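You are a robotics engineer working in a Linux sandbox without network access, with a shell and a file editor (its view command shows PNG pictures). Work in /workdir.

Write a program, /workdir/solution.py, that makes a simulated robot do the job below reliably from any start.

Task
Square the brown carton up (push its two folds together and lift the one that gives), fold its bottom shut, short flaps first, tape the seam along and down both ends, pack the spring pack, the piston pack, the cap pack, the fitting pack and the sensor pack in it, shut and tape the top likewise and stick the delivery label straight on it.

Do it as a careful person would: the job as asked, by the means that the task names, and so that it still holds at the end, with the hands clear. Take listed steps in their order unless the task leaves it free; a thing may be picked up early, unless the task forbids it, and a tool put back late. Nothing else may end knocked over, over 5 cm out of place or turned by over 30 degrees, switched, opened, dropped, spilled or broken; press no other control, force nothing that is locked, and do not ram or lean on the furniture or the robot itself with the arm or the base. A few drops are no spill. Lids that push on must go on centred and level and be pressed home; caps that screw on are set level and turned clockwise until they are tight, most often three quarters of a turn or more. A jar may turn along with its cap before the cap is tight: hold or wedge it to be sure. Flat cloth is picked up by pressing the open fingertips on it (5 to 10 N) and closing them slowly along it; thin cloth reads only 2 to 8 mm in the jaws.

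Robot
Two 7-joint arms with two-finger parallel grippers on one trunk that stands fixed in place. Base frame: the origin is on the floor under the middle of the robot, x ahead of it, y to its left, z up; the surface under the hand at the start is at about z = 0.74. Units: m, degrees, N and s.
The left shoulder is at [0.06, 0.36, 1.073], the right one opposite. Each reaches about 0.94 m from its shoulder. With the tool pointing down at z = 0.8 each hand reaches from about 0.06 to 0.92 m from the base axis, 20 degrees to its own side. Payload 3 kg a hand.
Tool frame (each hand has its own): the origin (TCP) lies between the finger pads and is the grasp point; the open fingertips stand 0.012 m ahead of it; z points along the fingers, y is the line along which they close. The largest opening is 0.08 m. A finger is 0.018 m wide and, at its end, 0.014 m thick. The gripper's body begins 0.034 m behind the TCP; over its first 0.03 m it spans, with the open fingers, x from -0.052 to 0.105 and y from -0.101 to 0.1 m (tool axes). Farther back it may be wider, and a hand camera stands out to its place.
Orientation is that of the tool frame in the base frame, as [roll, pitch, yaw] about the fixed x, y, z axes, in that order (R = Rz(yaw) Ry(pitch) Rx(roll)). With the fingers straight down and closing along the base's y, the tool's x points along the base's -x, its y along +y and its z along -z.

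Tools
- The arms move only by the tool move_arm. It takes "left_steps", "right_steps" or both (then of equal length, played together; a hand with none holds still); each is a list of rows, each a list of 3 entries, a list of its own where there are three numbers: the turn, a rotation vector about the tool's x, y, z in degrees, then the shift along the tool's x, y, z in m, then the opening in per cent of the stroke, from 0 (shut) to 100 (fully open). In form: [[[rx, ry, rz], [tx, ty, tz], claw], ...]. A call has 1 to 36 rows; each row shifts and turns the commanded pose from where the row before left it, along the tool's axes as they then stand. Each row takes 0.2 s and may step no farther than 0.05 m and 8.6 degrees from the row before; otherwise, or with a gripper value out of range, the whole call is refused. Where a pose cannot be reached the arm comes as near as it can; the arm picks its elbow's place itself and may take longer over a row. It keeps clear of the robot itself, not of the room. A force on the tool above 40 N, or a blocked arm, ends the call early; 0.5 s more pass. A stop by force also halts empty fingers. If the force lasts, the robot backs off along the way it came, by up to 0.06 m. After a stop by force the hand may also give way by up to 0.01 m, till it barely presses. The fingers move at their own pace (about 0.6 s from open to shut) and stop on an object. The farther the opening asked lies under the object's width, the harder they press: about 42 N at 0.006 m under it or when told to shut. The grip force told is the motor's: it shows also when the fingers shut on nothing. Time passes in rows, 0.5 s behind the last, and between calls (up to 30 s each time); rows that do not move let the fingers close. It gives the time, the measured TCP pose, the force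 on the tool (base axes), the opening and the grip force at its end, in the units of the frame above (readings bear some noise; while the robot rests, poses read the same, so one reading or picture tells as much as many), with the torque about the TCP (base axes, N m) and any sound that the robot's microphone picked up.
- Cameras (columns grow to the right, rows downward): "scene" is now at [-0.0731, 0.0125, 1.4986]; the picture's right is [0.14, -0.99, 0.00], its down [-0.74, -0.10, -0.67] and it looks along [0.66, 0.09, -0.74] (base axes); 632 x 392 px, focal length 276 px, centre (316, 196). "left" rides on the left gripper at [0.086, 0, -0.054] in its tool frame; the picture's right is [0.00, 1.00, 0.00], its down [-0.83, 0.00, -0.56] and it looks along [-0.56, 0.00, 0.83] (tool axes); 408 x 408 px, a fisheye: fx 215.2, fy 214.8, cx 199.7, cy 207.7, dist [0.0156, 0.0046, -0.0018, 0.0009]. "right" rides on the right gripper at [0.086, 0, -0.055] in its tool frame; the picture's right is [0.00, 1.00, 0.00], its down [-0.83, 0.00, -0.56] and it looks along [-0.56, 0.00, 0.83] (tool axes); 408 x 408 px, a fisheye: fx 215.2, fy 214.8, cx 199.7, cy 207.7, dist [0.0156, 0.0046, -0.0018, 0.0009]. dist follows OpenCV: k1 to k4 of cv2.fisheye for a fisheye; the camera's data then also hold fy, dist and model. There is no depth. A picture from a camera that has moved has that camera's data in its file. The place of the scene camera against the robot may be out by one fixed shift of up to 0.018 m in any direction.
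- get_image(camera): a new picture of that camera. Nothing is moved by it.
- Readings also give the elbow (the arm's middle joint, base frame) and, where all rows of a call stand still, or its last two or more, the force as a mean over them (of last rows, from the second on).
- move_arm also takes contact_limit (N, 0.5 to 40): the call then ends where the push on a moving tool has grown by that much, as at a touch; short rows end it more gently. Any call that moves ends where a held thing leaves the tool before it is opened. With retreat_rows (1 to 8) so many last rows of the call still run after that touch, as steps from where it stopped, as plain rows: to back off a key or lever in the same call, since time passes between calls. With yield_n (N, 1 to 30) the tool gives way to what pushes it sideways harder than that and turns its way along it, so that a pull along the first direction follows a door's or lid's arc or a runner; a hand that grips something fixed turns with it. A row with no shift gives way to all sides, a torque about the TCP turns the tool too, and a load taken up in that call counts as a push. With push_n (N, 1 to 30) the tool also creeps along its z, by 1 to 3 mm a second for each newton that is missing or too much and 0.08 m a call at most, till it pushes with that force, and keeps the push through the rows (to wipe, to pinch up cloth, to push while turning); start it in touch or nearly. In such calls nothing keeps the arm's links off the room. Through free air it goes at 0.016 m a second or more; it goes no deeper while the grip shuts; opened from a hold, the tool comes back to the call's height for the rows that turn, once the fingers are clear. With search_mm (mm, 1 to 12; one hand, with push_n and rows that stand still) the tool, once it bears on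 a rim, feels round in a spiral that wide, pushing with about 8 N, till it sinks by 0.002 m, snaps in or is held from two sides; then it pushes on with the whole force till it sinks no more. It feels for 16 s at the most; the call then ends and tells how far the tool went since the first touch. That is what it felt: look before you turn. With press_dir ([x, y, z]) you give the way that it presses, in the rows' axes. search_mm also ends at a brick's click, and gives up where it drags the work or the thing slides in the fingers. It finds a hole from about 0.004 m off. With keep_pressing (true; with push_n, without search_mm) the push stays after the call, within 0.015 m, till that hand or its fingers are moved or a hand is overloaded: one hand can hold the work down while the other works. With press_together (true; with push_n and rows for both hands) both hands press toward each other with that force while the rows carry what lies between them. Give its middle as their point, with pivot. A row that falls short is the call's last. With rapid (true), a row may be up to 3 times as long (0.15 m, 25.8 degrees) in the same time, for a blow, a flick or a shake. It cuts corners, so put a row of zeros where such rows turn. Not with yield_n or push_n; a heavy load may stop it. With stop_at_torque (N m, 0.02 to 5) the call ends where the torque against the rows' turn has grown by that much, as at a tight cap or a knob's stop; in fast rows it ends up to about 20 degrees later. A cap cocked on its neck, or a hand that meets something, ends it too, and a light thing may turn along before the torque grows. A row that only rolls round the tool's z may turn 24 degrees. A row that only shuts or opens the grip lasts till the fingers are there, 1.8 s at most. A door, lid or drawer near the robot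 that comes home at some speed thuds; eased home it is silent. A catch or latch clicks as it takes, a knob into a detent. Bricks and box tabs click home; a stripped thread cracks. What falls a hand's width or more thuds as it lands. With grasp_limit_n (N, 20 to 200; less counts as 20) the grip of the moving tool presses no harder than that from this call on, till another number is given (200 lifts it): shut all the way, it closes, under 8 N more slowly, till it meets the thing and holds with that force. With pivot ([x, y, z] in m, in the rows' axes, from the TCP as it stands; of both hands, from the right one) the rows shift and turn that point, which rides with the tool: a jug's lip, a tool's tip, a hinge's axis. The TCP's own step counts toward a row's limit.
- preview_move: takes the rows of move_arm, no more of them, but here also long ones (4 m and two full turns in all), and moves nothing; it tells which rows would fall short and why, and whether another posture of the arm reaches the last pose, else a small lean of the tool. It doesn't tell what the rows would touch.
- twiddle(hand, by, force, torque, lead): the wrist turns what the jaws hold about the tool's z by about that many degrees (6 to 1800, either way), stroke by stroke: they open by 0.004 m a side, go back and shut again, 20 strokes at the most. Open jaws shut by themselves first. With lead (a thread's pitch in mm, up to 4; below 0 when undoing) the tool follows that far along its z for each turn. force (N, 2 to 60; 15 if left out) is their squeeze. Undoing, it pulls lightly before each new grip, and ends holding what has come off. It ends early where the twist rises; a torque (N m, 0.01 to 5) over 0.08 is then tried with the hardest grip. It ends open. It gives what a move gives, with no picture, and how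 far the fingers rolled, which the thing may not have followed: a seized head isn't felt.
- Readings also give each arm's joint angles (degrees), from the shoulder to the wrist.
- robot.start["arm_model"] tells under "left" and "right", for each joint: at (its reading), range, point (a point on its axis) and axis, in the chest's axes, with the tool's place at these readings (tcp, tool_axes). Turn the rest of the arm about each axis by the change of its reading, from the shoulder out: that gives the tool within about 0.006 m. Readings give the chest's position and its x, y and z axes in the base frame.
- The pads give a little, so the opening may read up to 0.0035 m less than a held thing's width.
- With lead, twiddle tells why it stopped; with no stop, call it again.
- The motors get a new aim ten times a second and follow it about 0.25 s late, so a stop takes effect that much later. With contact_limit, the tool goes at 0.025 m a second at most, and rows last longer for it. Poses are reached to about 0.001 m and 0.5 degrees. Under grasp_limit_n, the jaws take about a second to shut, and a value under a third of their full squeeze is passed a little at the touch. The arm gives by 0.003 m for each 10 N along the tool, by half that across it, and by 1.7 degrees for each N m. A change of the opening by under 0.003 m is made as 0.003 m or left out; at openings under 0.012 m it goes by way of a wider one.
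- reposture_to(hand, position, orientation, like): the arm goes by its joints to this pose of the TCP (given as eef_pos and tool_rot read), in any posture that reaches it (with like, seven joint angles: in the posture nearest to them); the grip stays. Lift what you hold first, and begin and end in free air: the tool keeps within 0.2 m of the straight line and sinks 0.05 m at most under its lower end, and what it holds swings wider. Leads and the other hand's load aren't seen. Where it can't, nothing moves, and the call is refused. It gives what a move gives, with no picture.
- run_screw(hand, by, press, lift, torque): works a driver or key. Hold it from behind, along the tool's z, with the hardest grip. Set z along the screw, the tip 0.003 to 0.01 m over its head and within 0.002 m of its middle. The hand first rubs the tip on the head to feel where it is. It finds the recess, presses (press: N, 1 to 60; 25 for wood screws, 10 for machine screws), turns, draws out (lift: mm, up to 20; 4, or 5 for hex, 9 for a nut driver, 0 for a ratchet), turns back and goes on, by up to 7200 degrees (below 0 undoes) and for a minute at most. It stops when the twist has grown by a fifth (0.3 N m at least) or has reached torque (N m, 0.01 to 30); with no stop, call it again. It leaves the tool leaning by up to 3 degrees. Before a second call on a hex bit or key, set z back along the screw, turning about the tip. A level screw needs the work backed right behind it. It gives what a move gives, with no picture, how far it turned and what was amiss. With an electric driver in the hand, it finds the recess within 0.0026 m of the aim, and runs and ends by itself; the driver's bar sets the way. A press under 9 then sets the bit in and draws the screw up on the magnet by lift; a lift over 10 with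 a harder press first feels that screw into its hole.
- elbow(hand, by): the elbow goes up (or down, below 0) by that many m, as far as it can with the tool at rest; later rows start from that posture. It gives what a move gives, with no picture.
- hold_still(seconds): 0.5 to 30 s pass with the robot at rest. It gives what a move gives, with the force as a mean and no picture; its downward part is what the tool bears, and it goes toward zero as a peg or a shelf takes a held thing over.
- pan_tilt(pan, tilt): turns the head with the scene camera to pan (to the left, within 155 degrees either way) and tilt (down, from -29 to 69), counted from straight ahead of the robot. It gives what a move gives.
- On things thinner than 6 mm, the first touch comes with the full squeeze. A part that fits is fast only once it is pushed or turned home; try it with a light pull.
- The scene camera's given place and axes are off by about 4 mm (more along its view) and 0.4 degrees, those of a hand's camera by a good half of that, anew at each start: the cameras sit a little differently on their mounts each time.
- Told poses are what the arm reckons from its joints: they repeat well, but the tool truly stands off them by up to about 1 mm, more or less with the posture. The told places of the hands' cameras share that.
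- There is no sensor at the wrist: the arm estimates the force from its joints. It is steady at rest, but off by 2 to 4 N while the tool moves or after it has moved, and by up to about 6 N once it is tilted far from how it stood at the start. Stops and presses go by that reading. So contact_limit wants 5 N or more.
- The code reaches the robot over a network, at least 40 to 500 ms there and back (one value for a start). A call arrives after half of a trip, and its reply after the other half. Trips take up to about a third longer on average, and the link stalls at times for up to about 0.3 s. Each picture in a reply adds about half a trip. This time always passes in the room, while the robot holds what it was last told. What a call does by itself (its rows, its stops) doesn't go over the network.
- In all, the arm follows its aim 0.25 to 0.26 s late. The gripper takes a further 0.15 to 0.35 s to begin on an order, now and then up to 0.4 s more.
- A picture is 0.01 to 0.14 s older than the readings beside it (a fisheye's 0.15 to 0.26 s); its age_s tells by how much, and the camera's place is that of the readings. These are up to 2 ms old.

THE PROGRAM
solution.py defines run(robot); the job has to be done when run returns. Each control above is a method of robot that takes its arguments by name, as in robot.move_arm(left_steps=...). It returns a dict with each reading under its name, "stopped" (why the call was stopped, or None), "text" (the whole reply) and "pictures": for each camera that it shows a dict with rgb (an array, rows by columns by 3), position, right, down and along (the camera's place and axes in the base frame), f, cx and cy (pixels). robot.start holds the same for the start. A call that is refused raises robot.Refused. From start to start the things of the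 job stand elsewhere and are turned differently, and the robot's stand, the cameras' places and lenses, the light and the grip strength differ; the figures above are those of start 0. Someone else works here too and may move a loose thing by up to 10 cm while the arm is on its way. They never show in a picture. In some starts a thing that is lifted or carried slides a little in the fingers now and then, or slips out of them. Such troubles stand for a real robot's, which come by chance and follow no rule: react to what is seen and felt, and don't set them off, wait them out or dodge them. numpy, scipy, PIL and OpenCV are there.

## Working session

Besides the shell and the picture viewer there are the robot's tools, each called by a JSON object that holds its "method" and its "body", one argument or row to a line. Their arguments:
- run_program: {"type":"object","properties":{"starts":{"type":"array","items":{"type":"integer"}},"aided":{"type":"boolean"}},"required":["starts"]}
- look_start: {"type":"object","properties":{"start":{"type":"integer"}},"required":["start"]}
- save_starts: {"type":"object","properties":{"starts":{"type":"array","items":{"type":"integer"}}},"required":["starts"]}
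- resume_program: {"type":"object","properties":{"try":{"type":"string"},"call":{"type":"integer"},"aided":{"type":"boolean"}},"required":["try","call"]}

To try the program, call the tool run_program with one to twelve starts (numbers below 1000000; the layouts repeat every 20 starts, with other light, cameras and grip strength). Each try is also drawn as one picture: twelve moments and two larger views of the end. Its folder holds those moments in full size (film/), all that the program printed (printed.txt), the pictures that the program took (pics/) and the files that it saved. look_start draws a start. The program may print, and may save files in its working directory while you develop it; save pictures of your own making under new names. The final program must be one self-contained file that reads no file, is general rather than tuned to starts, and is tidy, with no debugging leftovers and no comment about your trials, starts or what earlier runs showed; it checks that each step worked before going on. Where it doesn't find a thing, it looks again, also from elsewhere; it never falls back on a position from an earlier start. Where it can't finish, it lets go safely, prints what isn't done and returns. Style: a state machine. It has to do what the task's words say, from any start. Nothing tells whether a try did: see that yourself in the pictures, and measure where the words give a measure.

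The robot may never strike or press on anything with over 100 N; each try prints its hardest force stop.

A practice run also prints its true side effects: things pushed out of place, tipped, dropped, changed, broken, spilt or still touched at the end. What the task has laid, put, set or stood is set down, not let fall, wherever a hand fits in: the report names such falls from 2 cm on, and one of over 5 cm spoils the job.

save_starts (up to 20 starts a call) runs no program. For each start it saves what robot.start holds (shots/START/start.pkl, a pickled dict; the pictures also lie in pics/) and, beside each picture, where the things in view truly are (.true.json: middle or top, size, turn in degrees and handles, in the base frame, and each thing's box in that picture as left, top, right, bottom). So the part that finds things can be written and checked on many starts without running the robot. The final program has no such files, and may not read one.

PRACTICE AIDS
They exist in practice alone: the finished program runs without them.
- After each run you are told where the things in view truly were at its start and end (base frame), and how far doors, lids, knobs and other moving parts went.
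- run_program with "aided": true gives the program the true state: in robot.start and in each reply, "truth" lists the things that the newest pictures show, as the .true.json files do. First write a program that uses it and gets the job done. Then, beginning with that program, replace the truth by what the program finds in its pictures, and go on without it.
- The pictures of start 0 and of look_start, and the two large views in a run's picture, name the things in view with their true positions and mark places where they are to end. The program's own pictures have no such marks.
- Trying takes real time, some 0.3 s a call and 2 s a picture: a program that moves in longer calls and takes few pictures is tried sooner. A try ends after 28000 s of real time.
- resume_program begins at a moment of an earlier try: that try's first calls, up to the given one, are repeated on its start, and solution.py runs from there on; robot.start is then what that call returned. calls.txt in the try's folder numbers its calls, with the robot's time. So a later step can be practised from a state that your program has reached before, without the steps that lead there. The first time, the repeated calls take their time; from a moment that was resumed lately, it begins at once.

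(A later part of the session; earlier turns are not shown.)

```bash
cd /workdir; sed -n 381,730p src/50_job*
```

```text
            return [long_flap_pose(box, upright, side, angle, standoff) for angle in angles]
        under = {side: long_flap(side, [angle], 0.018)[0] for side, angle in ((1, self.box.left), (-1, self.box.right))}
        self.go_both(lambda side: under[1].shifted(0.05 * box.left) if side > 0 else short_flaps_hold(box, upright, 0.11))
        arms.move({"left": [under[1]], "right": [short_flaps_hold(box, upright, 0.06)]})
        arms.lead("right", short_flaps_hold(box, upright, 0.001), step=0.006)
        arms.bear_down("right", 0.011, 0.0055)
        arms.lead("left", *long_flap(1, sweep(self.box.left, 69, 6)), step=0.012)
        arms.lead("right", short_flaps_hold(box, upright, 0.006).backed(0.01), short_flaps_hold(box, upright, 0.002).backed(0.09),
                  step=0.02)
        arms.lead("left", *long_flap(1, sweep(69, 90, 7)), step=0.012)
        if arms.force("left")[2] < 4:
            raise Trouble("the left flap got away")
        outside = under[-1].shifted(-0.05 * box.left)
        arms.lead("right", outside.at_height(arms.aims["right"].at[2] + 0.03), outside, under[-1])
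        arms.lead("right", *long_flap(-1, sweep(self.box.right, 90, 7)), step=0.012)
        arms.wait(2)
        arms.lead_both(lambda side: long_flap(side, sweep(90, 35, 10)) + long_flap(side, [30], 0.02), step=0.02)
        self.see_box(left=40, right=40, near=86, far=86)
        if min(self.box.left, self.box.right) < 20:
            raise Trouble("a long flap did not stay folded")
        self.finished(5 if upright else 2)
        return self.tape

    def slide_box(self, goal):
        """Slides and turns the box between both hands."""
        for _ in range(3):
            now, upright = self.box.spot, self.box.upright
            if now.distance(goal) < 0.012 and abs(now.yaw - goal.yaw) < 4:
                return
            self.arms.swing_out()
            self.go_both(lambda side: hug_pose(now, upright, side, 0.012))
            self.arms.lead_both(lambda side: [hug_pose(spot, upright, side, -0.003) for spot in [now, *spots_between(now, goal, 8)]]
                                + [hug_pose(goal, upright, side, 0.012)], step=0.01)
            self.see_box(spot=goal)
        raise Trouble("the box did not slide to its place")

    def see_gun(self):
        """Looks for the gun at its place and all round; returns its spot and which side is up."""
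        home, views = self.scene.gun, []
        for offset in ((0, 0, 0.17), (-0.03, -0.03, 0.33), (0.12, 0.03, 0.3), (0.03, 0.25, 0.34)):
            self.go("right", gun_grasp(home).opened(0.05).shifted(vec(*offset)))
            views += self.arms.look("right")
            gun, side = find_gun(views, home)
            if gun and (side < 0 or gun.distance(home) > 0.04):
                self.go("right", within_reach("right", Pose(gun.point(-0.05, 0, 0.28), DOWN)))
                views += self.arms.look("right")
                gun, side = find_gun(views, gun)
            if gun:
                return gun, side
        raise Trouble("the tape gun was not found")

    def take_handle(self, pose, force):
        arms = self.arms
        self.go("right", pose.shifted(0.04 * Z))
        if arms.lead("right", pose, contact_limit=10):
            raise Trouble("the fingers met something on their way to the tape gun")
        arms.grip(["right"], 0.022, 0.003, force)

    def take_gun(self, gun):
        self.take_handle(gun_grasp(gun).opened(0.05), 200)
        self.has_gun = True
        self.arms.lead("right", skimming(gun_grasp(gun)), step=0.005)

    def skim(self, goal):
        """Takes the gun to a pose, keeping it close to the table."""
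        start = self.arms.aims["right"]
        way = between("right", start, goal, steps_needed("right", start, goal, 0.02))
        self.arms.lead("right", *map(skimming, way))

    def beside_box(self):
        return roller_pose(self.box.spot, self.box.upright, 0.0, 0.04, 8).shifted(-0.2 * self.box.spot.left)

    def return_gun(self):
        """Brings the gun, if the hand still holds it, back to its place."""
        arms, held, self.has_gun = self.arms, self.has_gun, False
        if held and arms.opening("right") > 0.012:
            if arms.aims["right"].at[2] > skimming(arms.aims["right"]).at[2] + 0.005:
                arms.lead("right", arms.aims["right"].at_height(self.beside_box().at[2] + 0.02), self.beside_box(),
                          skimming(self.beside_box()), step=0.03)
            pose = gun_grasp(self.scene.gun)
            self.skim(pose)
            arms.lead("right", pose.shifted(-0.002 * Z), contact_limit=9)
            arms.jaws(["right"], 0.05)
            arms.lead("right", pose.shifted(HOVER * Z))

    def relay_gun(self, gun, side, toward):
        """Lets the gun swing down from a light grip on its end, and lays it in its place, head first."""
        arms, home = self.arms, self.scene.gun
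        self.take_handle(gun_end_grasp(gun, side, toward), 20)
        self.carrying = ("right",)
        arms.lead("right", arms.aims["right"].at_height(TABLE + 0.325), step=0.012)
        goal = gun_end_grasp(home, 1, toward * side).opened(None)
        hanging = Pose(goal.at + 0.165 * home.along, turn(home.left, -35) @ goal.axes)
        self.go("right", hanging.at_height(TABLE + 0.325), 0.3)
        arms.lead("right", hanging.at_height(TABLE + 0.25), contact_limit=6)
        length = arms.aims["right"].at[2] - TABLE - 0.001
        arms.lead("right", *(hanging.shifted(-length * sin(angle) * home.along).at_height(TABLE + length * cos(angle) + 0.029 * sin(angle))
                             for angle in sweep(0, 34, 3)), goal.shifted(0.001 * Z), step=0.012)
        arms.jaws(["right"], 0.05)
        self.carrying = ()
        arms.lead("right", goal.shifted(HOVER * Z))

    def restore_gun(self):
        """Brings a gun that has slipped from the fingers back to its place, a step each time."""
        scene, arms = self.scene, self.arms
        gun, side = self.see_gun()
        if scene.gun_in_place(gun, side):
            return self.check_seam
        toward, margin = scene.gun_end(gun, side)
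        if side > 0 and min(scene.gun_margins(gun_grasp(gun).opened(0.05))) > 0.01:
            self.take_gun(gun)
            self.return_gun()
        elif margin > 0.008:
            self.relay_gun(gun, side, toward)
        else:
            pose, shift = scene.gun_drag(gun, side)
            self.go("right", pose.shifted(0.03 * Z))
            pose = self.press("right", pose)
            arms.lead("right", pose.shifted(shift), pose.shifted(shift + 0.05 * Z), step=0.01)
        return self.restore_gun

    def roll(self, step, *stations, slack=0.0):
        """Leads the gun's roller through stations, given as (along the seam, over the flaps, lean)."""
        fine = [stations[0]] + [station for a, b in zip(stations, stations[1:])
                                for station in np.linspace(a, b, 2 + int(abs(a[2] - b[2]) / 8))[1:]]
        self.arms.lead("right", *(roller_pose(self.box.spot, self.box.upright, *station, slack) for station in fine), step=step)

    def tack(self):
        """Presses the tape's end on the far wall till it is heard to come off the roll."""
        for depth, lean in ((0.045, 15), (0.043, 10), (0.04, 20), (0.036, 15), (0.032, 5)):
            self.roll(0.02, (0.142, -depth, lean))
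            self.roll(0.004, *[(0.123, -depth, lean)] * 3)
            if "rip" in self.arms.heard:
                return lean
        raise Trouble("the tape does not stick")

    def tape(self):
        """Runs the tape up the far end, along the seam and down the near end, and parts it there."""
        self.slide_box(self.scene.taping)
        box, upright, arms = self.box.spot, self.box.upright, self.arms
        gun, side = self.see_gun()
        if not self.scene.gun_in_place(gun, side):
            return self.restore_gun
        arms.swing_out()
        self.go("left", seam_hold(box, upright, 0.075))
        arms.lead("left", *(seam_hold(box, upright, rise) for rise in (0.055, 0.04, 0.025, 0.012, -0.008)), step=0.007)
        self.take_gun(gun)
        self.skim(self.beside_box())
        arms.lead("right", self.beside_box(), step=0.03)
        self.roll(0.03, (0.1, 0.04, 8), (0.147, 0.03, 15), (0.145, -0.01, 15))
        lean = self.tack()
        self.roll(0.005, (0.123, -0.005, lean), (0.124, 0.021, lean), *[(0.116, 0.021, 8)] * 2)
        arms.resync("right")
        arms.bear_down("right", 0.026, 0.005)
        roll = functools.partial(self.roll, slack=arms.aims["right"].at[2] - roller_pose(box, upright, 0.116, 0.007, 8).at[2])
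        roll(0.005, (0.05, 0.007, 8))
        arms.lead("left", seam_hold(box, upright, 0.012).shifted(0.02 * Z), edge_hold(box, upright, 0.03).shifted(0.04 * box.left),
                  edge_hold(box, upright, 0.01))
        arms.lead("left", edge_hold(box, upright, -0.01), step=0.005)
        roll(0.008, (-0.1, 0.007, 20), (-0.123, 0.007, 20), (-0.144, 0.008, 40))
        roll(0.016, (-0.144, 0.008, 40), (-0.142, -0.012, 82))
        roll(0.004, (-0.13, -0.012, 82), (-0.13, -0.012, 82), (-0.13, -0.045, 82))
        roll(0.016, (-0.145, -0.042, 82), (-0.155, -0.055, 40))
        self.entries["strips"] += 1
        arms.lead("right", arms.aims["right"].shifted(-0.14 * box.left), step=0.02)
        arms.lead("left", edge_hold(box, upright, 0.04))
        self.return_gun()
        self.expect_box(left=90, right=90, near=90, far=90)
        return self.check_seam

    def check_seam(self):
        """Looks whether the tape holds the flaps shut and runs down both ends."""
        self.see_box()
        box, upright, views = self.box.spot, self.box.upright, []
        if min(self.box.left, self.box.right) < 70:
            return self.tape
        self.go("left", aside_pose(1))
        for pose in end_views(box, upright):
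            self.go("right", within_reach("right", pose))
            views += self.arms.look("right")
        self.go("right", park_pose(box, -1))
        if min(tape_cover(views, box, upright)) < (0.92 if self.entries["strips"] < 3 else 0.7):
            return self.tape
        self.finished(6 if upright else 3)
        return self.label if upright else self.turn_over

    def turn_over(self):
        """Tips the box onto its far end and on onto its taped bottom, held between both hands."""
        if self.entries["turn_over"] > 1:
            self.see_box()
        self.slide_box(self.scene.work)
        box, goal = self.box.spot, self.scene.work
        self.roll_box(box, goal, -180, (-0.045, 0.165), (0.05, 0.1685), 0.247)
        self.roll_box(goal, goal, -90, (-0.022, 0.1685), (0.045, 0.092), 0.205)
        self.arms.lead_both(lambda side: [squeeze_pose(goal.point(0.045, 0, 0.1), goal, side, 0, 0.03)])
        self.box = Standing(goal, True)
        return self.splay

    def roll_box(self, now, goal, roll, grip, landing, height):
        """A quarter turn; the grip and its landing are given as (along, height)."""
        arms = self.arms

        def hold(side, spot, place, angle, gap=-0.009):
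            return squeeze_pose(spot.point(place[0], 0, place[1]), spot, side, angle, gap)
        if roll == -180:
            self.go_both(lambda side: hold(side, now, grip, roll, 0.03))
        arms.lead_both(lambda side: [hold(side, now, grip, roll, 0.012)], step=0.02)
        arms.lead_both(lambda side: [hold(side, now, grip, roll)] * 3, step=0.007)
        if (arms.force("left") - arms.force("right")) @ now.left < 16:
            raise Trouble("the hands do not feel the box between them")
        self.carrying = HANDS
        angles = sweep(0, 90, 6)
        places = [(grip[0] + (landing[0] - grip[0]) * angle / 90, height) for angle in angles]
        arms.lead_both(lambda side: [hold(side, now, (grip[0], height), roll)]
                       + [hold(side, goal, place, roll + angle) for place, angle in zip(places, angles)]
                       + [hold(side, goal, (landing[0], landing[1] + 0.012), roll + 90)], step=0.02)
        arms.lead_both(lambda side: [hold(side, goal, landing, roll + 90), hold(side, goal, landing, roll + 90, 0.012)], step=0.004)
        self.carrying = ()

    # -- states: packing and labelling

    def pack(self):
        """Puts the next pack in the box."""
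        scene, arms, box = self.scene, self.arms, self.box.spot
        if not scene.packs:
            self.finished(4)
            return self.inspect
        pack = next(iter(scene.packs.values()))
        if not pack.spot and self.see_packed(pack._replace(floor=2 * CARD).ways_to_lie()):
            return self.pack
        self.find_lost_packs()
        pack = scene.packs[pack.name]
        grasp = scene.grasp(pack, scene.obstacles(pack.name), True)
        if not grasp:
            zones = scene.work_zones()[-1:]
            if not self.make_room([pack], zones) and not self.make_room(list(scene.packs.values())[1:], zones):
                raise Trouble(f"the hand cannot get at the {pack.name}")
            return self.pack
        stations = packing_way(box, pack, self.packed)
        if not stations:
            raise Trouble(f"there is no room in the box for the {pack.name}")
        if not self.pick(pack, grasp):
            return self.pack
        way = [packing_pose(box, pack, *station) for station in stations]
        self.go("left", way[0].at_height(TABLE + HINGE[True] + pack.height), pack.height)
        arms.lead("left", way[0].shifted(0.045 * Z), step=0.015)
        if arms.lead("left", *way, contact_limit=12) and arms.aims["left"].at[2] > TABLE + HINGE[True] - 0.012:
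            raise Trouble(f"the {pack.name} does not go into the box")
        arms.jaws(["left"], pack.width + 0.009)
        self.carrying = ()
        arms.lead("left", arms.aims["left"].shifted(0.025 * Z), way[0].at_height(TABLE + 0.2), step=0.02)
        lying = landed(box, pack, *stations[-1])
        if not self.see_packed([lying]):
            self.note_packed(lying)
        return self.pack

    def see_packed(self, ways):
        """Looks into the box for a pack that lies in one of these ways, and for where the others are now."""
        box = self.box.spot
        self.go_alone("left", inspecting_pose(box))
        view = self.arms.look("left")[0]
        if len(self.packed) < len(PUSHES):
            self.packed = [find_packed(view, [other], box, []) or other for other in self.packed]
        pack = find_packed(view, ways, box, self.packed)
        if pack:
            under = [other.top for other in self.packed if other.block().clearance(pack.spot.point()[None]) < 0]
            self.note_packed(pack._replace(floor=max([pack.floor] + under)))
        return bool(pack)

    def note_packed(self, pack):
        self.packed.append(pack)
        del self.scene.packs[pack.name]

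    def take_label(self):
        """Slips a finger under the label's free end, shuts the jaws on it and peels it off."""
        scene, arms = self.scene, self.arms
        views = []
        for azimuth in (180, 140, 220):
            self.go_alone("left", watching(scene.label.point(0, 0, FEEDER[2]), scene.label.yaw + azimuth, 10, 0.15))
            views += arms.look("left")
            label = find_label(views, scene.area, scene.label)
            if label:
                break
        else:
            raise Trouble("the label was not found")
        scene.label = label

        def jaw(forward, up, opening):
            return label_jaw(label, FEEDER[2], forward, up, 50, opening)
        self.go("left", jaw(-0.06, -0.01, 0.04))
        arms.lead("left", jaw(-0.0265, -0.012, 0.04), jaw(-0.0265, 0.003, 0.04), jaw(-0.01, 0.012, 0.04), step=0.005)
        arms.lead("left", *(jaw(-0.01, 0.012, opening) for opening in (0.032, 0.024, 0.016, 0.008, 0, 0, 0, 0)), grasp_limit_n=20)
        arms.lead("left", jaw(-0.02, 0.025, 0), jaw(-0.045, 0.05, 0), jaw(-0.075, 0.08, 0), jaw(-0.115, 0.12, 0), step=0.008)

    def label(self):
        """Lays the label on one half of the top and rubs it down."""
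        self.slide_box(self.scene.work)
        arms, height = self.arms, HINGE[True] + CARD
        goal = label_spot(self.box.spot)
        self.take_label()
        arms.ease("left")

        def jaw(forward, up, opening=0.0):
            return label_jaw(goal, height, forward, up, 55, opening)
        self.go("left", jaw(0.024, 0.095), 0.09)
        arms.lead("left", jaw(0.024, 0.076), jaw(-0.003, 0.033), jaw(-0.009, 0.0127), step=0.006)
        arms.swing_out()
        self.go("right", label_press(goal, height + 0.012, 0.043, 45).backed(0.04))
        arms.lead("right", *(label_press(goal, height + rise, 0.043, 45) for rise in (0.012, -0.003)), step=0.008)
        arms.lead("left", *(jaw(-0.009, 0.0127, opening) for opening in (0.01, 0.02, 0.03, 0.03, 0.03)))
        arms.lead("left", jaw(-0.03, 0.0127, 0.03), jaw(-0.06, 0.03, 0.03), step=0.006)
        arms.lead("left", jaw(-0.06, 0.04, 0.03).shifted(0.16 * goal.left))
        self.go("left", aside_pose(1))
        arms.lead("right", label_press(goal, height + 0.02, 0.043, 45))
        self.rub(goal)
        return self.check_label

    def rub(self, label):
        """Presses each of the label's panels down."""
        for along in (LABEL_PANEL, 0.0, -LABEL_PANEL):
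            self.arms.lead("right", *(label_press(label, HINGE[True] + CARD + rise, along, 10)
                                      for rise in (0.02, -0.004, -0.004, -0.004, 0.02)), step=0.008)
        self.rubbed = True

    def check_label(self):
        """Looks whether the label lies on the box, and straight."""
        self.see_box()
        goal = label_spot(self.box.spot)
        stuck = find_label_on(self.arms.look("right"), goal, HINGE[True] + CARD)
        if not stuck:
            return self.label
        if not self.rubbed:
            self.go_alone("right", label_press(stuck, HINGE[True] + 0.04, LABEL_PANEL, 10))
            self.rub(stuck)
            return self.check_label
        if abs(stuck.yaw - goal.yaw) < 8:
            self.finished(7)
        return None


def run(robot):
    job = Job(robot)
    job.run(job.survey)
```

```bash
cd /workdir; cat dev/ed.py dev/vl.py; cat dev/overlay.py; cat st; ls runs | tail -12; ls runs/074_start48 | head -50
```

```text
def sub(f,a,b):
    f='/workdir/src/'+{'base':'00_base','vision':'10_vision','poses':'20_poses','arms':'30_arms','scene':'40_scene','job':'50_job'}[f]+'.py'
    s=open(f).read(); assert s.count(a)==1,(f,a,s.count(a)); open(f,'w').write(s.replace(a,b))
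def cut(f,a,z,b):
    """replace from the start of a up to the start of z"""
    f='/workdir/src/'+{'base':'00_base','vision':'10_vision','poses':'20_poses','arms':'30_arms','scene':'40_scene','job':'50_job'}[f]+'.py'
    s=open(f).read(); assert s.count(a)==1,(f,a,s.count(a)); i=s.index(a); j=s.index(z,i+1) if z else len(s); open(f,'w').write(s[:i]+b+s[j:])
import sys,glob,pickle,time
for f in ('00_base','10_vision','20_poses','30_arms','40_scene','50_job'): exec(compile(open(f'/workdir/src/{f}.py').read(),f,'exec'))
np.set_printoptions(linewidth=250,suppress=True,precision=3)
def _rich(o):
    if isinstance(o, tuple) and len(o) == 3 and isinstance(o[0], str) and o[0] == '@': return globals()[o[1]](*[_rich(x) for x in o[2]])
    if isinstance(o, (tuple, list)): return type(o)(_rich(x) for x in o)
    if type(o) is dict: return {k: _rich(v) for k, v in o.items()}
    return o
def load(run,*calls):
    out=[]
    for c in calls:
        for f in sorted(glob.glob(f'/workdir/runs/{run}/v{c:03d}?.pkl')):
            pic,poses,cast=pickle.load(open(f,'rb')); me,other=_rich(poses)
            v=View(dict(pic,rgb=cv2.imdecode(pic['rgb'],1)),me); v.hide(hand_faces(other,HAND_PARTS)); out.append(v.balance(cast))
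    return out
def snap(run,c): return _rich(pickle.load(open(f'/workdir/runs/{run}/snap{c:03d}.pkl','rb')))
def draw(path,views,faces,k=1.5):
    ims=[]
    for view in views:
        im=cv2.resize(np.clip(view.picture['rgb']*1.25*(0.6+0.4*view.free[...,None]),0,255).astype(np.uint8),None,fx=k,fy=k,interpolation=cv2.INTER_CUBIC)
        for f in faces:
            for o in view.project(np.concatenate([f[:,:,None],edge_points(f,6)],2)).reshape(len(f),-1,2):
                cv2.polylines(im,[np.round((o*k+(k-1)/2)*16).astype(np.int32)],True,(0,255,255),1,cv2.LINE_AA,4)
        ims.append(im[:int(374*k)])
    cv2.imwrite(path,np.hstack(ims)[...,::-1])
def sp(s): return 'None' if s is None else '(%.0f,%.0f)y%.1f'%(s.x*1000,s.y*1000,s.yaw)


# ======================================================= development overlay
import base64, builtins, pickle, sys, time, traceback
np.set_printoptions(linewidth=250, suppress=True, precision=4)
_log = open('log.txt', 'w', buffering=1)
_st = dict(n=0, t0=time.time(), job=None, tr={})
def log(*a): builtins.print(*a, file=_log)
def print(*a):
    log('!!!!', *a); builtins.print(f"[{_st['n']}]", ' '.join(map(str, a))[:150])
def _plain(o):
    if isinstance(o, tuple) and hasattr(o, '_fields'): return ('@', type(o).__name__, [_plain(x) for x in o])
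    if isinstance(o, (tuple, list)): return type(o)(_plain(x) for x in o)
    if type(o) is dict: return {k: _plain(v) for k, v in o.items()}
    return o
def _rich(o):
    if isinstance(o, tuple) and len(o) == 3 and isinstance(o[0], str) and o[0] == '@': return globals()[o[1]](*[_rich(x) for x in o[2]])
    if isinstance(o, (tuple, list)): return type(o)(_rich(x) for x in o)
    if type(o) is dict: return {k: _rich(v) for k, v in o.items()}
    return o
def _f(v, k=1, d=0): return '(' + ','.join('%.*f' % (d, x * k) for x in v) + ')'
def _truth(r):
    out = []
    for t in r.get('truth') or []:
        n = t['name'].replace('brown carton', 'C').replace(' flap', '').replace(' pack', '').replace('bottom', 'B').replace('top', 'T').replace(' ', '_')
        if 'now' in t: v, s = vec(t['now']) / 1.5, '%.0f' % t['now']
        else: v, s = vec(*[x * 700 for x in t.get('centre', (0, 0, 0))], t.get('yaw') or 0, t.get('tilt') or 0), _f(t.get('centre', ()), 1000) + 'y%.0f' % (t.get('yaw') or 0) + ('t%.0f' % t['tilt'] if t.get('tilt') else '')
        if n not in _st['tr'] or abs(v - _st['tr'][n]).max() > 1:
            _st['tr'][n] = v; out.append(n + '=' + s)
    return ' '.join(out)
_KNOWN = None
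class Proxy:
    def __init__(s, robot): s._r = robot; s.start = robot.start; s.Refused = robot.Refused
    def __getattr__(s, name):
        def call(**kw):
            fr = [f for f in traceback.extract_stack() if f.name not in ('call', '<lambda>', '<genexpr>', 'move', 'play', 'lead', 'lead_both', 'run', '_run', 'state', 'wrapped') and 'solution' in f.filename]
            where = '>'.join(f.name for f in fr[1:]) + ':%d' % fr[0].lineno if fr else ''
            _st['n'] += 1
            try: r = getattr(s._r, name)(**kw)
            except s.Refused as e: log(_st['n'], name, where, 'REFUSED', e); raise
            line = '%d %.0fs %s %s' % (_st['n'], r.get('time_s', -1), '' if name == 'move_arm' else name + ' ' + kw.get('camera', ''), where)
            job = _st['job']
            for h in HANDS:
                if h + '_steps' in kw or kw.get('hand') == h:
                    p = Pose(vec(*r[h + '_eef_pos']), Rotation.from_euler('xyz', r[h + '_tool_rot'], degrees=True).as_matrix())
                    d = deviation(job.arms.aims[h], p); q = vec(*r[h + '_joint angles'])
                    m = np.minimum(q - vec(-164, -99, -164, 6, -164, -33, -209), vec(164, 99, 164, 174, 164, 179, 119) - q)
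                    line += ' %s%s' % (h[0].upper(), _f(p.at, 1000))
                    if np.linalg.norm(r[h + '_ft_force']) > 3.5: line += 'F' + _f(r[h + '_ft_force'])
                    if d[0] > .002 or d[1] > 1.5: line += ' miss%.0f/%.0f' % (d[0] * 1000, d[1])
                    if r[h + '_gripper_force'] > 5: line += ' o%.1f/%.0fN' % (r[h + '_opening'] * 1000, r[h + '_gripper_force'])
                    if m.min() < 6 or d[0] > .012: line += ' q' + _f(q)
            if r.get('stopped'): line += ' STOP ' + r['stopped'][:110]
            extra = {k: v for k, v in r.items() if k not in s.start and k not in ('truth', 'pictures') and not any(w in k for w in ('mean', 'allow a turn', 'taken', 'stops so far', 'stopped in'))}
            if extra: line += ' ' + str(extra)[:220]
            log(line, _truth(r))
            return r
        return call
def _draw(tag, views, faces):
    ims = []
    for view in views[-4:]:
        im = cv2.resize(np.clip(view.picture['rgb'] * 1.25 * (0.6 + 0.4 * view.free[..., None]), 0, 255).astype(np.uint8), None, fx=1.5, fy=1.5, interpolation=cv2.INTER_CUBIC)
        for f in faces:
            for o in view.project(np.concatenate([f[:, :, None], edge_points(f, 6)], 2)).reshape(len(f), -1, 2):
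                cv2.polylines(im, [np.round((o * 1.5 + .25) * 16).astype(np.int32)], True, (0, 255, 255), 1, cv2.LINE_AA, 4)
        ims.append(im[:560])
    cv2.imwrite('f%03d_%s.jpg' % (_st['n'], tag), np.hstack(ims)[..., ::-1])
def _wrap(owner, name, after):
    get, put = (owner.get, owner.__setitem__) if isinstance(owner, dict) else (lambda n: getattr(owner, n), lambda n, v: setattr(owner, n, v))
    inner = get(name)
    def wrapped(*a, **k):
        r = inner(*a, **k); after(r, *a, **k); return r
    put(name, wrapped)
def _sp(s): return 'None' if s is None else '(%.0f,%.0f)y%.1f' % (s.x * 1000, s.y * 1000, s.yaw)
G = globals()
_wrap(G, 'find_carton', lambda r, views, faces, *a: (log('   SEE carton', _sp(r[0]), _f(r[1], 1, 1), 'q%.2f' % r[2]), _draw('carton', views, [faces(r[0], *r[1])])))
_wrap(G, 'find_pack', lambda r, views, ways, *a: (log('   SEE', ways[0].name, _sp(r and r.spot), r and r.height), len(views) == 1 and _draw('pack_' + ways[0].name[:3], views, [r.block().faces()] if r else [])))
_wrap(G, 'find_gun', lambda r, views, *a: (log('   SEE gun', _sp(r[0]), r[1]), _st['n'] > 20 and _draw('gun', views[-2:], [gun_faces(*r)] if r[0] else [])))
_wrap(G, 'find_label', lambda r, views, *a: (log('   SEE label', _sp(r)), len(views) == 1 and _draw('label', views, [label_block(r, FEEDER[2]).faces()] if r else [])))
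_wrap(G, 'find_label_on', lambda r, views, g, h: (log('   SEE stuck label', _sp(r), 'goal', _sp(g)), _draw('stuck', views, [label_block(r, h).faces()] if r else [])))
_wrap(G, 'tape_cover', lambda r, views, *a: (log('   SEE tape', _f(r, 1, 2)), _draw('tape', views, [])))
_wrap(Scene, 'survey', lambda r, s, views: (log('   SURVEY', r, s.leaflet and _f(s.leaflet, 1000), *[_sp(x) for x in (s.opening, s.work, s.taping)]), s.gun and s.label and _draw('survey', views, [p.block().faces() for p in s.packs.values() if p.spot] + [s.carton[1], gun_faces(s.gun), label_block(s.label, FEEDER[2]).faces()])))
def _keep(views, arms, *hands):
    for h, v in zip(hands, views):
        pic = dict(v.picture, rgb=cv2.imencode('.png', v.picture['rgb'])[1])
        pickle.dump((pic, _plain([arms.pose(h), arms.pose(HANDS[1 - HANDS.index(h)])]), arms.casts[h]), open('v%03d%s.pkl' % (_st['n'], h[0]), 'wb'))
_wrap(Arms, 'look', _keep)
class Halt(BaseException): pass
def shot(name):
    r = _st['job'].arms.robot.get_image(camera='scene')
    cv2.imwrite('f%03d_%s.jpg' % (_st['n'], name), cv2.resize(r['pictures']['scene']['rgb'], None, fx=2, fy=2, interpolation=cv2.INTER_CUBIC)[..., ::-1])
def _state(name):
    inner = getattr(Job, name)
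    def state(job):
        log('==== %s (call %d, real %.0f s)' % (name, _st['n'], time.time() - _st['t0']))
        if HALT and HALT(name, job): raise Halt
        d = dict(state=name, n=_st['n'], job={k: v for k, v in vars(job).items() if k not in ('arms', 'scene')}, scene=vars(job.scene),
                 arms={k: v for k, v in vars(job.arms).items() if k not in ('robot', 'reading')})
        pickle.dump(_plain(d), open('snap%03d.pkl' % _st['n'], 'wb'))
        try: return inner(job)
        except Trouble:
            shot('trouble'); _st['troubles'] = _st.get('troubles', 0) + 1
            if _st['troubles'] > MAX_TROUBLE: print('HALT', sys.exc_info()[1]); raise Halt
            raise
    state.__name__ = name
    setattr(Job, name, state)
for _n in STATES: _state(_n)
def run(robot):
    job = _st['job'] = Job(Proxy(robot)); first = job.survey
    if RESUME:
        d = pickle.loads(base64.b64decode(RESUME)); d0 = d['job']['box']; d = _rich(d)
        vars(job).update(d['job']); vars(job.scene).update(d['scene']); vars(job.arms).update(d['arms'])
        job.packed = job.packed or []; job.box = job.box and len(d0[2]) == 6 and job.box._replace(far=job.box.near) or job.box
        job.entries.clear(); first = getattr(job, FIRST or d['state']); _st['n'] = d['n']
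    try: job.run(first)
    except Halt: print('halted')
    except Exception: print(traceback.format_exc()[-150:]); log(traceback.format_exc())
    print('real %.0f s' % (time.time() - _st['t0']))
#!/bin/bash
# state sequence of runs
for d in $(ls -d runs/$1*); do echo "$d: $(grep -E '^====|SEE tape|^!!!! Tr' $d/log.txt | sed -E 's/^==== (\w+) \(call ([0-9]+).*/\1:\2/; s/ +SEE tape //; s/^!!!! Trouble.*/TROUBLE/' | awk -F: '{if($1==p && $1!="tape"){printf ",%s",$2}else{printf " %s",$0}; p=$1}' | sed -E 's/inspect:[0-9]+ //g')"; done
072_start45
072_start46
072_start52
073_start21
074_start40
074_start42
074_start48
074_start49
074_start54
074_start65
074_start66
074_start72
calls.txt
f008_survey.jpg
f011_pack_fit.jpg
f021_pack_fit.jpg
f024_pack_sen.jpg
f034_pack_sen.jpg
f037_pack_cap.jpg
f044_pack_cap.jpg
f047_pack_spr.jpg
f057_pack_spr.jpg
f060_pack_cap.jpg
f070_pack_cap.jpg
f074_carton.jpg
f083_carton.jpg
f092_carton.jpg
f103_carton.jpg
f113_carton.jpg
f123_carton.jpg
f137_carton.jpg
f147_carton.jpg
f157_carton.jpg
f175_carton.jpg
f183_carton.jpg
f186_gun.jpg
f224_carton.jpg
f232_tape.jpg
f240_carton.jpg
f254_carton.jpg
f267_carton.jpg
f270_pack_spr.jpg
f282_pack_spr.jpg
f285_pack_pis.jpg
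f297_pack_pis.jpg
f297_pack_spr.jpg
f300_pack_cap.jpg
f312_pack_cap.jpg
f312_pack_pis.jpg
f312_pack_spr.jpg
f316_pack_fit.jpg
f329_pack_fit.jpg
f332_pack_sen.jpg
f340_trouble.jpg
f349_pack_sen.jpg
f366_trouble.jpg
f373_pack_sen.jpg
f390_trouble.jpg
f397_pack_sen.jpg
f414_trouble.jpg
f421_pack_sen.jpg
f425_carton.jpg
```

```bash
cd /workdir; cat src/10_vision*
```

```text
# ------------------------------------------------------------------ vision

def ramp(values, zero, one):
    return np.clip((values - zero) / (one - zero), 0, 1).astype(np.float32)


def blur(image, sigma):
    return cv2.GaussianBlur(image.astype(np.float32), (0, 0), sigma)


def sample(image, pixels):
    pixels = pixels.astype(np.float32).reshape(len(pixels), -1, 2)
    return cv2.remap(image.astype(np.float32), pixels, None, cv2.INTER_LINEAR, borderValue=0)


def edge_points(faces, count=10):
    """Points along the edges of the faces, as faces x edges x count x 3."""
    share = ((np.arange(count) + 0.5) / count)[:, None]
    return faces[:, :, None] * (1 - share) + np.roll(faces, -1, 1)[:, :, None] * share


class View:
    """A picture of a hand camera, with the hand's own parts masked out."""

    def __init__(self, picture, hand_pose):
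        self.picture = picture
        self.eye = np.array(picture["position"])
        self.axes = np.column_stack([picture[axis] for axis in ("right", "down", "along")])
        red, green, blue = np.moveaxis(np.log(blur(picture["rgb"], 0.8) + 2), -1, 0)
        self.warm, self.green = red - blue, green - (red + blue) / 2
        self.light = (red + green + blue) / 3
        rows, columns = np.indices(red.shape)
        self.free = np.hypot(columns - picture["cx"], rows - picture["cy"]) < 1.07 * picture["f"]
        self.hide(hand_faces(hand_pose, finger_parts(hand_pose.opening) + [HAND_PARTS[0]]), 6)
        self.free[int(picture["cy"] + 0.68 * picture["f"]):] = False

    def project(self, points):
        x, y, z = np.moveaxis((points - self.eye) @ self.axes, -1, 0)
        radius = np.hypot(x, y) + 1e-9
        angle = np.arctan2(radius, z)
        bend = np.minimum(angle, 1.5) ** 2
        scale = angle * np.polyval([*self.picture["dist"][::-1], 1], bend) / radius
        return np.stack([self.picture["cx"] + self.picture["f"] * x * scale,
                         self.picture["cy"] + self.picture["fy"] * y * scale], -1)

    def silhouette(self, faces):
        mask = np.zeros(self.warm.shape, np.uint8)
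        corners = np.concatenate([faces[:, :, None], edge_points(faces, 6)], 2)
        ahead = ((faces - self.eye) @ self.axes[:, 2] > 0).any(1)
        for outline in self.project(corners).reshape(len(faces), -1, 2)[ahead]:
            cv2.fillPoly(mask, [np.round(outline * 16).astype(np.int32)], 1, shift=4)
        return mask

    def hide(self, faces, margin=2):
        self.free = self.free & (cv2.dilate(self.silhouette(faces), np.ones((2 * margin + 1,) * 2)) == 0)

    def table_cast(self):
        """The table's colour in this camera, found as the commonest one beside the card's."""
        pixels = self.project(ground(0))
        seen = sample(self.free, pixels) > 0.99
        warm, green = (sample(blur(c, 1.5), pixels)[seen] for c in (self.warm, self.green))
        guesses = np.arange(-0.4, 0.6, 0.005)
        votes = [sum(math.sqrt(np.sum(abs(warm - g - offset) < 0.025)) for offset in (0, 0, CARD_COLOUR[0]))
                 for g in guesses]
        table = abs(warm - guesses[np.argmax(votes)]) < 0.04
        return np.median(warm[table]), np.median(green[table])

    def balance(self, cast):
        """Counts colour and lightness from the table's."""
        self.warm = self.warm - cast[0]
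        self.green = self.green - cast[1]
        table = self.free & (self.table() > 0.5)
        self.light = self.light - np.median(self.light[table if table.sum() > 500 else self.free])
        return self

    def table(self):
        return ramp(np.hypot(blur(self.warm, 1), blur(self.green, 1)), 0.08, 0.02)

    def card(self):
        """How much each pixel is card; at the edges, as its share in the mix with what lies behind."""
        shade, rgb = ramp(self.warm, 0.04, 0.3), blur(self.picture["rgb"], 0.6)
        cores = [cv2.erode(core.astype(np.float32), np.ones((size, size))) for core, size in ((shade > 0.7, 3), (shade < 0.4, 7))]
        inner, outer = (blur(rgb * core[..., None], 3) / (blur(core, 3)[..., None] + 1e-6) for core in cores)
        tint = inner - outer * (inner * outer).sum(-1, keepdims=True) / ((outer ** 2).sum(-1, keepdims=True) + 1)
        share = np.clip((rgb * tint).sum(-1) / ((inner * tint).sum(-1) + 1), 0, 1)
        at_edge = (sum(cores) == 0) & (np.minimum(blur(cores[0], 3), blur(cores[1], 3)) > 0.004)
        return np.where(at_edge, share, shade)

    def tape(self):
        return ramp(self.warm, 0.42, 0.56)

    def dark(self):
        return ramp(self.light, -0.35, -1.0) * ramp(self.warm, 0.0, -0.1)

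    def bright(self):
        return ramp(self.light, -0.1, 0.3) * ramp(self.warm, 0.05, -0.05)

    def paper(self):
        return ramp(blur(self.warm, 1), -0.02, -0.06) * ramp(blur(self.warm, 1), -0.2, -0.15)

    def white(self):
        return (ramp(self.warm, -0.01, -0.12) * ramp(self.warm, -0.34, -0.24)
                * ramp(self.green, 0.12, 0.06) * ramp(self.light, -1.1, -0.8))

    def tinted(self, colour, on_card=False):
        """How much each pixel is of the colour, from 0 to 1; shaded card is itself rather warm."""
        least, full = 0.12, 0.6
        if on_card and colour[0] > 0:
            least = np.interp(self.light, [-1.0, -0.4], [0.5, 0.28])
            full = least + 0.3
        strength = math.hypot(*colour)
        along = (self.warm * colour[0] + self.green * colour[1]) / strength
        across = abs(self.warm * colour[1] - self.green * colour[0]) / strength
        return ramp(along / strength, least, full) * ramp(across - 0.12 * along, 0.14, 0.06)

    def red(self):
        return self.tinted(RED)

    def pack(self, colour, on_card):
        """The patches of a pack's colour, with the white labels inside them filled in."""
        if colour == WHITE:
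            return self.white()
        tint = self.tinted(colour, on_card)
        core = ((tint > 0.55) & self.free).astype(np.uint8)
        filled = np.zeros_like(core)
        outlines, _ = cv2.findContours(cv2.morphologyEx(core, cv2.MORPH_CLOSE, np.ones((7, 7))),
                                       cv2.RETR_EXTERNAL, cv2.CHAIN_APPROX_SIMPLE)
        for outline in outlines:
            cv2.fillConvexPoly(filled, cv2.convexHull(outline), 1)
        return np.maximum(blur(filled, 0.8), tint * cv2.dilate(filled, np.ones((7, 7))))


def layers(views, shade):
    """The views, each with a shade made of it."""
    return [(view, shade(view)) for view in views]


CELL = 0.004
GROUND_X, GROUND_Y = np.arange(0.28, 1.15, CELL), np.arange(-0.85, 0.55, CELL)


def ground(height):
    """A level grid of points over the table."""
    x, y = np.meshgrid(GROUND_X, GROUND_Y, indexing="ij")
    return np.stack([x, y, np.full_like(x, TABLE + height)], -1)


def plan_view(shaded, height):
    """The shades laid on a level grid, nearer views counting more."""
    points = ground(height)
    total, weights = 0, 1e-6
    for view, shade in shaded:
        pixels = view.project(points)
        weight = (sample(view.free, pixels) > 0.99) / np.linalg.norm(points - view.eye, axis=-1) ** 6
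        total = total + weight * sample(shade, pixels)
        weights = weights + weight
    return (total / weights).astype(np.float32)


def read_plan(plan, points):
    return sample(plan, (points[:, 1::-1] - (GROUND_Y[0], GROUND_X[0])) / CELL)


def peaks(plan, size, count):
    """The middles of the strongest patches of about that size."""
    cells = int(size / CELL) | 1
    plan = blur(cv2.blur(plan, (cells, cells)), 2)
    for _ in range(count):
        i, j = np.unravel_index(plan.argmax(), plan.shape)
        if plan[i, j] < 0.03:
            return
        yield GROUND_X[i], GROUND_Y[j]
        plan[max(0, i - cells // 2):i + cells // 2, max(0, j - cells // 2):j + cells // 2] = 0


def trace(view, shade, model, values, reach, offsets):
    """For the model's outline in a view: edge strength across it, and how it moves with the values."""
    faces = model(*values)
    pixels = view.project(edge_points(faces))
    tangent = np.gradient(pixels, axis=2).reshape(-1, 2)
    pixels = pixels.reshape(-1, 2)
    length = np.linalg.norm(tangent, axis=1) + 1e-9
    normal = tangent[:, ::-1] * vec(1, -1) / length[:, None]
    inside = sample(view.silhouette(faces), pixels[:, None] + vec(-2, 2)[:, None] * normal[:, None])
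    normal *= np.sign(inside[:, 0] - inside[:, 1])[:, None]
    clear = sample(view.free, pixels[:, None] + vec(-3, 0, 3)[:, None] * normal[:, None]).min(1) > 0.99
    used = clear & (abs(inside[:, 0] - inside[:, 1]) > 0.8)
    if not used.any():
        return np.zeros((0, len(offsets))), np.zeros((0, len(values))), np.zeros(0)
    lines = pixels[used, None] + offsets[:, None] * normal[used, None]
    step = [sample(shade, lines + side * 1.8 * normal[used, None]) for side in (-1, 1)]
    strength = np.clip(step[0] - step[1], 0, 1) * sample(view.free, lines)
    motion = [20 * ((view.project(edge_points(model(*(values + nudge / 20)))).reshape(-1, 2) - pixels) * normal).sum(1)
              for nudge in np.diag(reach)]
    return strength, np.array(motion).T[used], length[used]


def along_rows(table, offsets, wanted):
    """Each row of the table, whose columns belong to the offsets, read at the wanted offset."""
    place = np.interp(wanted, offsets, np.linspace(0, len(offsets) - 1.001, len(offsets)))
    rows, low = np.arange(len(table)), place.astype(int)
    return table[rows, low] * (low + 1 - place) + table[rows, low + 1] * (place - low)


def settle(strength, motion, weight, gaps, width):
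    """The change of all values at once that draws the outline onto the edges close to it."""
    change = np.zeros(motion.shape[1])
    damping = 0.02 * weight.sum()
    for _ in range(6):
        left = gaps - (motion @ change)[:, None]
        pull = strength * np.exp(-(left / width) ** 2 / 2)
        weighted = motion.T * weight / (pull.sum(1) + 1)
        change += np.linalg.solve(weighted * pull.sum(1) @ motion + damping * np.eye(len(change)),
                                  weighted @ (pull * left).sum(1) - damping * change)
    return np.clip(change, -1, 1)


def fit(shaded, model, guess, reach, levels=5):
    """Moves a model's outline onto the edges of a shade, in ever finer searches.

    The first three values (x, y, yaw) are searched together, further ones each by itself.
    Returns the values and the share of the outline that lies on an edge.
    """
    values, reach = vec(*guess), vec(*reach)
    offsets = np.arange(-40, 40.1, 0.5)
    steps = np.linspace(-1, 1, 7)
    groups = [[0, 1, 2]] + [[k] for k in range(3, len(values))]
    quality = 0.0
    for level in range(levels):
        narrowed = reach * vec(*[0.5] * 3, *[0.7] * (len(values) - 3)) ** level
        traces = [trace(view, shade, model, values, narrowed, offsets) for view, shade in shaded]
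        strength, motion, weight = (np.concatenate(part) for part in zip(*traces))
        if weight.sum() < 25:
            return values, 0.0
        width = max(0.5, abs(motion[:, :2]).max() / 6)
        smooth = cv2.GaussianBlur(strength.astype(np.float32), (41, 1), 2 * width)
        change = np.zeros(len(values))
        for group in groups:
            trials = np.tile(change, (len(steps) ** len(group), 1))
            trials[:, group] = list(itertools.product(steps, repeat=len(group)))
            score = along_rows(smooth, offsets, trials @ motion.T) @ weight
            change = trials[np.argmax(score - 0.002 * weight.sum() * (trials ** 2).sum(1))]
        change += settle(strength, motion, weight, offsets - (motion @ change)[:, None], width + 1)
        values += change * narrowed
        quality = ramp(along_rows(cv2.dilate(strength, np.ones((1, 3))), offsets, motion @ change), 0.1, 0.45) @ weight / weight.sum()
    return values, quality


def search(shaded, model, seeds, reach):
    """The best fit from many first guesses."""
    rough = sorted((fit(shaded, model, seed, reach, 2) for seed in seeds), key=lambda f: -f[1])
    fine = [fit(shaded, model, values, vec(*reach) / 2) for values, _ in rough[:4]]
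    return max(fine, key=lambda f: f[1], default=(None, 0.0))


def best_spot(shaded, faces, guess, seeds, reach):
    """The spot whose faces fit, near the guess if that fits well, else anywhere; and how well."""
    def model(*values):
        return faces(Spot(*values))
    best = search(shaded, model, [guess] if guess else [], reach)
    if best[1] < 0.8:
        best = max(best, search(shaded, model, seeds(), reach), key=lambda f: f[1])
    return (Spot(*best[0]), best[1]) if best[1] >= 0.6 else (None, 0.0)


def find_flat(views, guess=None):
    card = layers(views, View.card)

    def seeds():
        return [(x, y, yaw) for x, y in peaks(plan_view(card, FLAT[2]), 0.3, 1) for yaw in range(-45, 46, 15)]
    return best_spot(card, lambda s: flat_block(s).faces(), guess, seeds, (0.045, 0.045, 10))[0]


def find_gun(views, guess=None):
    """The gun's spot, or None, and which side is up: the hub (1) or the plate (-1)."""
    red = layers(views, View.red)

    def attempt(side):
        def seeds():
            plan = plan_view(red, 0.04)
            places = [Spot(x, y, yaw).shifted(-along * heading(yaw)) for x, y in peaks(plan, 0.05, 3)
                      for yaw in range(-180, 180, 15) for along in (0.034, -0.1)]
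            plan = blur(plan, 4)
            return sorted(places, key=lambda s: -read_plan(plan, np.array([s.point(0.034), s.point(-0.1)])).min())[:10]
        return *best_spot(red, lambda s: gun_faces(s, side), guess, seeds, (0.02, 0.02, 18)), side
    best = attempt(1)
    return (best if best[1] > 0.85 else max(best, attempt(-1), key=lambda f: f[1]))[::2]


def find_label(views, allowed, guess=None):
    """The label on its feeder: a bright sheet with a dark surround."""
    bright = layers(views, View.bright)

    def seeds():
        surround = blur(plan_view(layers(views, View.dark), FEEDER[2]), 8)
        plan = np.sqrt(blur(plan_view(bright, FEEDER[2]), 6) * surround) * allowed
        return [(x + dx, y, yaw) for x, y in peaks(plan, 0.08, 2) for dx in (-0.03, 0) for yaw in (-30, 0, 30)]
    return best_spot(bright, lambda s: label_block(s, FEEDER[2]).faces(), guess, seeds, (0.025, 0.025, 18))[0]


def find_label_on(views, guess, height):
    """The label where it sticks on the card."""
    white = layers(views, lambda view: 1 - view.card())
    return best_spot(white, lambda s: label_block(s, height).faces(), guess, list, (0.025, 0.025, 18))[0]


def find_pack(views, ways, allowed):
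    """Of the ways in which a pack may lie, the one that the views show, with its spot; or None."""
    patches = layers(views, lambda view: view.pack(ways[0].colour, ways[0].floor > 0))

    def attempt(pack):
        def seeds():
            places = peaks(plan_view(patches, pack.floor + 0.7 * pack.height) * allowed, pack.length, 3)
            return [(x, y, yaw) for x, y in places for yaw in range(0, 180, 30)]
        spot, quality = best_spot(patches, lambda s: pack.at(s).block().faces(), pack.spot, seeds, (0.018, 0.018, 18))
        if spot and pack.spot:
            spot = spot._replace(yaw=pack.spot.yaw + wrap(spot.yaw - pack.spot.yaw, 180))
        return pack.at(spot), quality
    pack = max(map(attempt, ways), key=lambda f: f[1])[0]
    return pack if pack.spot else None


def find_packed(view, ways, box, others):
    """Likewise for a pack in the box, among others whose labels are as white as it may be."""
    view = copy.copy(view)
    for other in others * (ways[0].colour == WHITE):
        view.hide(other.block().faces(), 0)
    inside = (abs(box.local(ground(0))[..., :2]) < vec(LENGTH, WIDTH) / 2).all(-1)
    pack = find_pack([view], ways, inside)
    return pack if pack and (abs(box.local(pack.spot.point())[:2]) < vec(LENGTH, WIDTH) / 2).all() else None


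def tape_cover(views, box, upright):
    """How much of the far end, the seam and the near end the views show to be taped."""
    top, end = HINGE[upright] + CARD, LENGTH / 2 + CARD
    stretches = (((end, top - 0.03), (end, top - 0.008), box.along), ((0.11, top), (-0.11, top), Z),
                 ((-end, top - 0.008), (-end, top - 0.03), -box.along))
    shares = []
    for first, last, normal in stretches:
        points = np.array([[box.point(along, left, height) for left in (-0.008, 0, 0.008)]
                           for along, height in np.linspace(first, last, 20)])
        view = max(views, key=lambda v: unit(v.eye - points.mean((0, 1))) @ normal)
        shares.append(np.mean(sample(view.tape(), view.project(points)) > 0.4))
    return shares


def find_carton(views, faces, guess, shapes, spread):
    """Fits the carton's spot and some angles, of which the first set is the likeliest.

    Returns the spot, the angles and the fit's quality.
    """
    card = layers(views, View.card)

    def model(x, y, yaw, *angles):
        return faces(Spot(x, y, yaw), *angles)

    def centred(x, y, yaw, angles):
        middle = model(0, 0, yaw, *angles).mean((0, 1))
        return x - middle[0], y - middle[1], yaw, *angles
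    reach = vec(0.024, 0.024, 8, *spread)
    best = search(card, model, [(*guess, *shapes[0])], reach)
    if best[1] < 0.8:
        seeds = [centred(x, y, guess.yaw + turned, angles) for x, y in peaks(plan_view(card, 0.06), 0.2, 1)
                 for turned in range(-80, 90, 20) for angles in shapes]
        best = max(best, search(card, model, seeds + [(*guess, *angles) for angles in shapes], 1.6 * reach),
                   key=lambda f: f[1])
    values, quality = fit(card, model, best[0], reach / 4)
    return Spot(*values[:3]), values[3:], quality


def table_area(views):
    """The cells of the level grid that lie on the table: the hull of all that has its colour."""
    table = cv2.morphologyEx((plan_view(layers(views, View.table), 0) > 0.5).astype(np.uint8), cv2.MORPH_OPEN, np.ones((5, 5)))
    _, labels, stats, _ = cv2.connectedComponentsWithStats(table)
    i, j = np.nonzero((stats[labels, cv2.CC_STAT_AREA] > 600) & (table > 0))
    area = np.zeros_like(table)
    if len(i):
        cv2.fillConvexPoly(area, cv2.convexHull(np.column_stack([j, i])), 1)
    return area


def find_leaflet(views, area):
    """The leaflet's foot as (x, lowest y, highest y), or None."""
    paper = cv2.morphologyEx((plan_view(layers(views, View.paper), 0) * area > 0.5).astype(np.uint8),
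                             cv2.MORPH_OPEN, np.ones((2, 3)))
    count, labels, stats, _ = cv2.connectedComponentsWithStats(paper)
    wide = [k for k in range(1, count) if stats[k, cv2.CC_STAT_WIDTH] * CELL > 0.25
            and stats[k, cv2.CC_STAT_HEIGHT] * CELL > 0.08]
    if not wide:
        return None
    sheet = labels == max(wide, key=lambda k: stats[k, cv2.CC_STAT_AREA])
    columns = np.flatnonzero(sheet.any(0))
    feet = GROUND_X[sheet.argmax(0)[columns]]
    foot = np.percentile(feet, 30)
    width = GROUND_Y[columns[abs(feet - foot) < 0.025]]
    return foot, width.min(), width.max()
```

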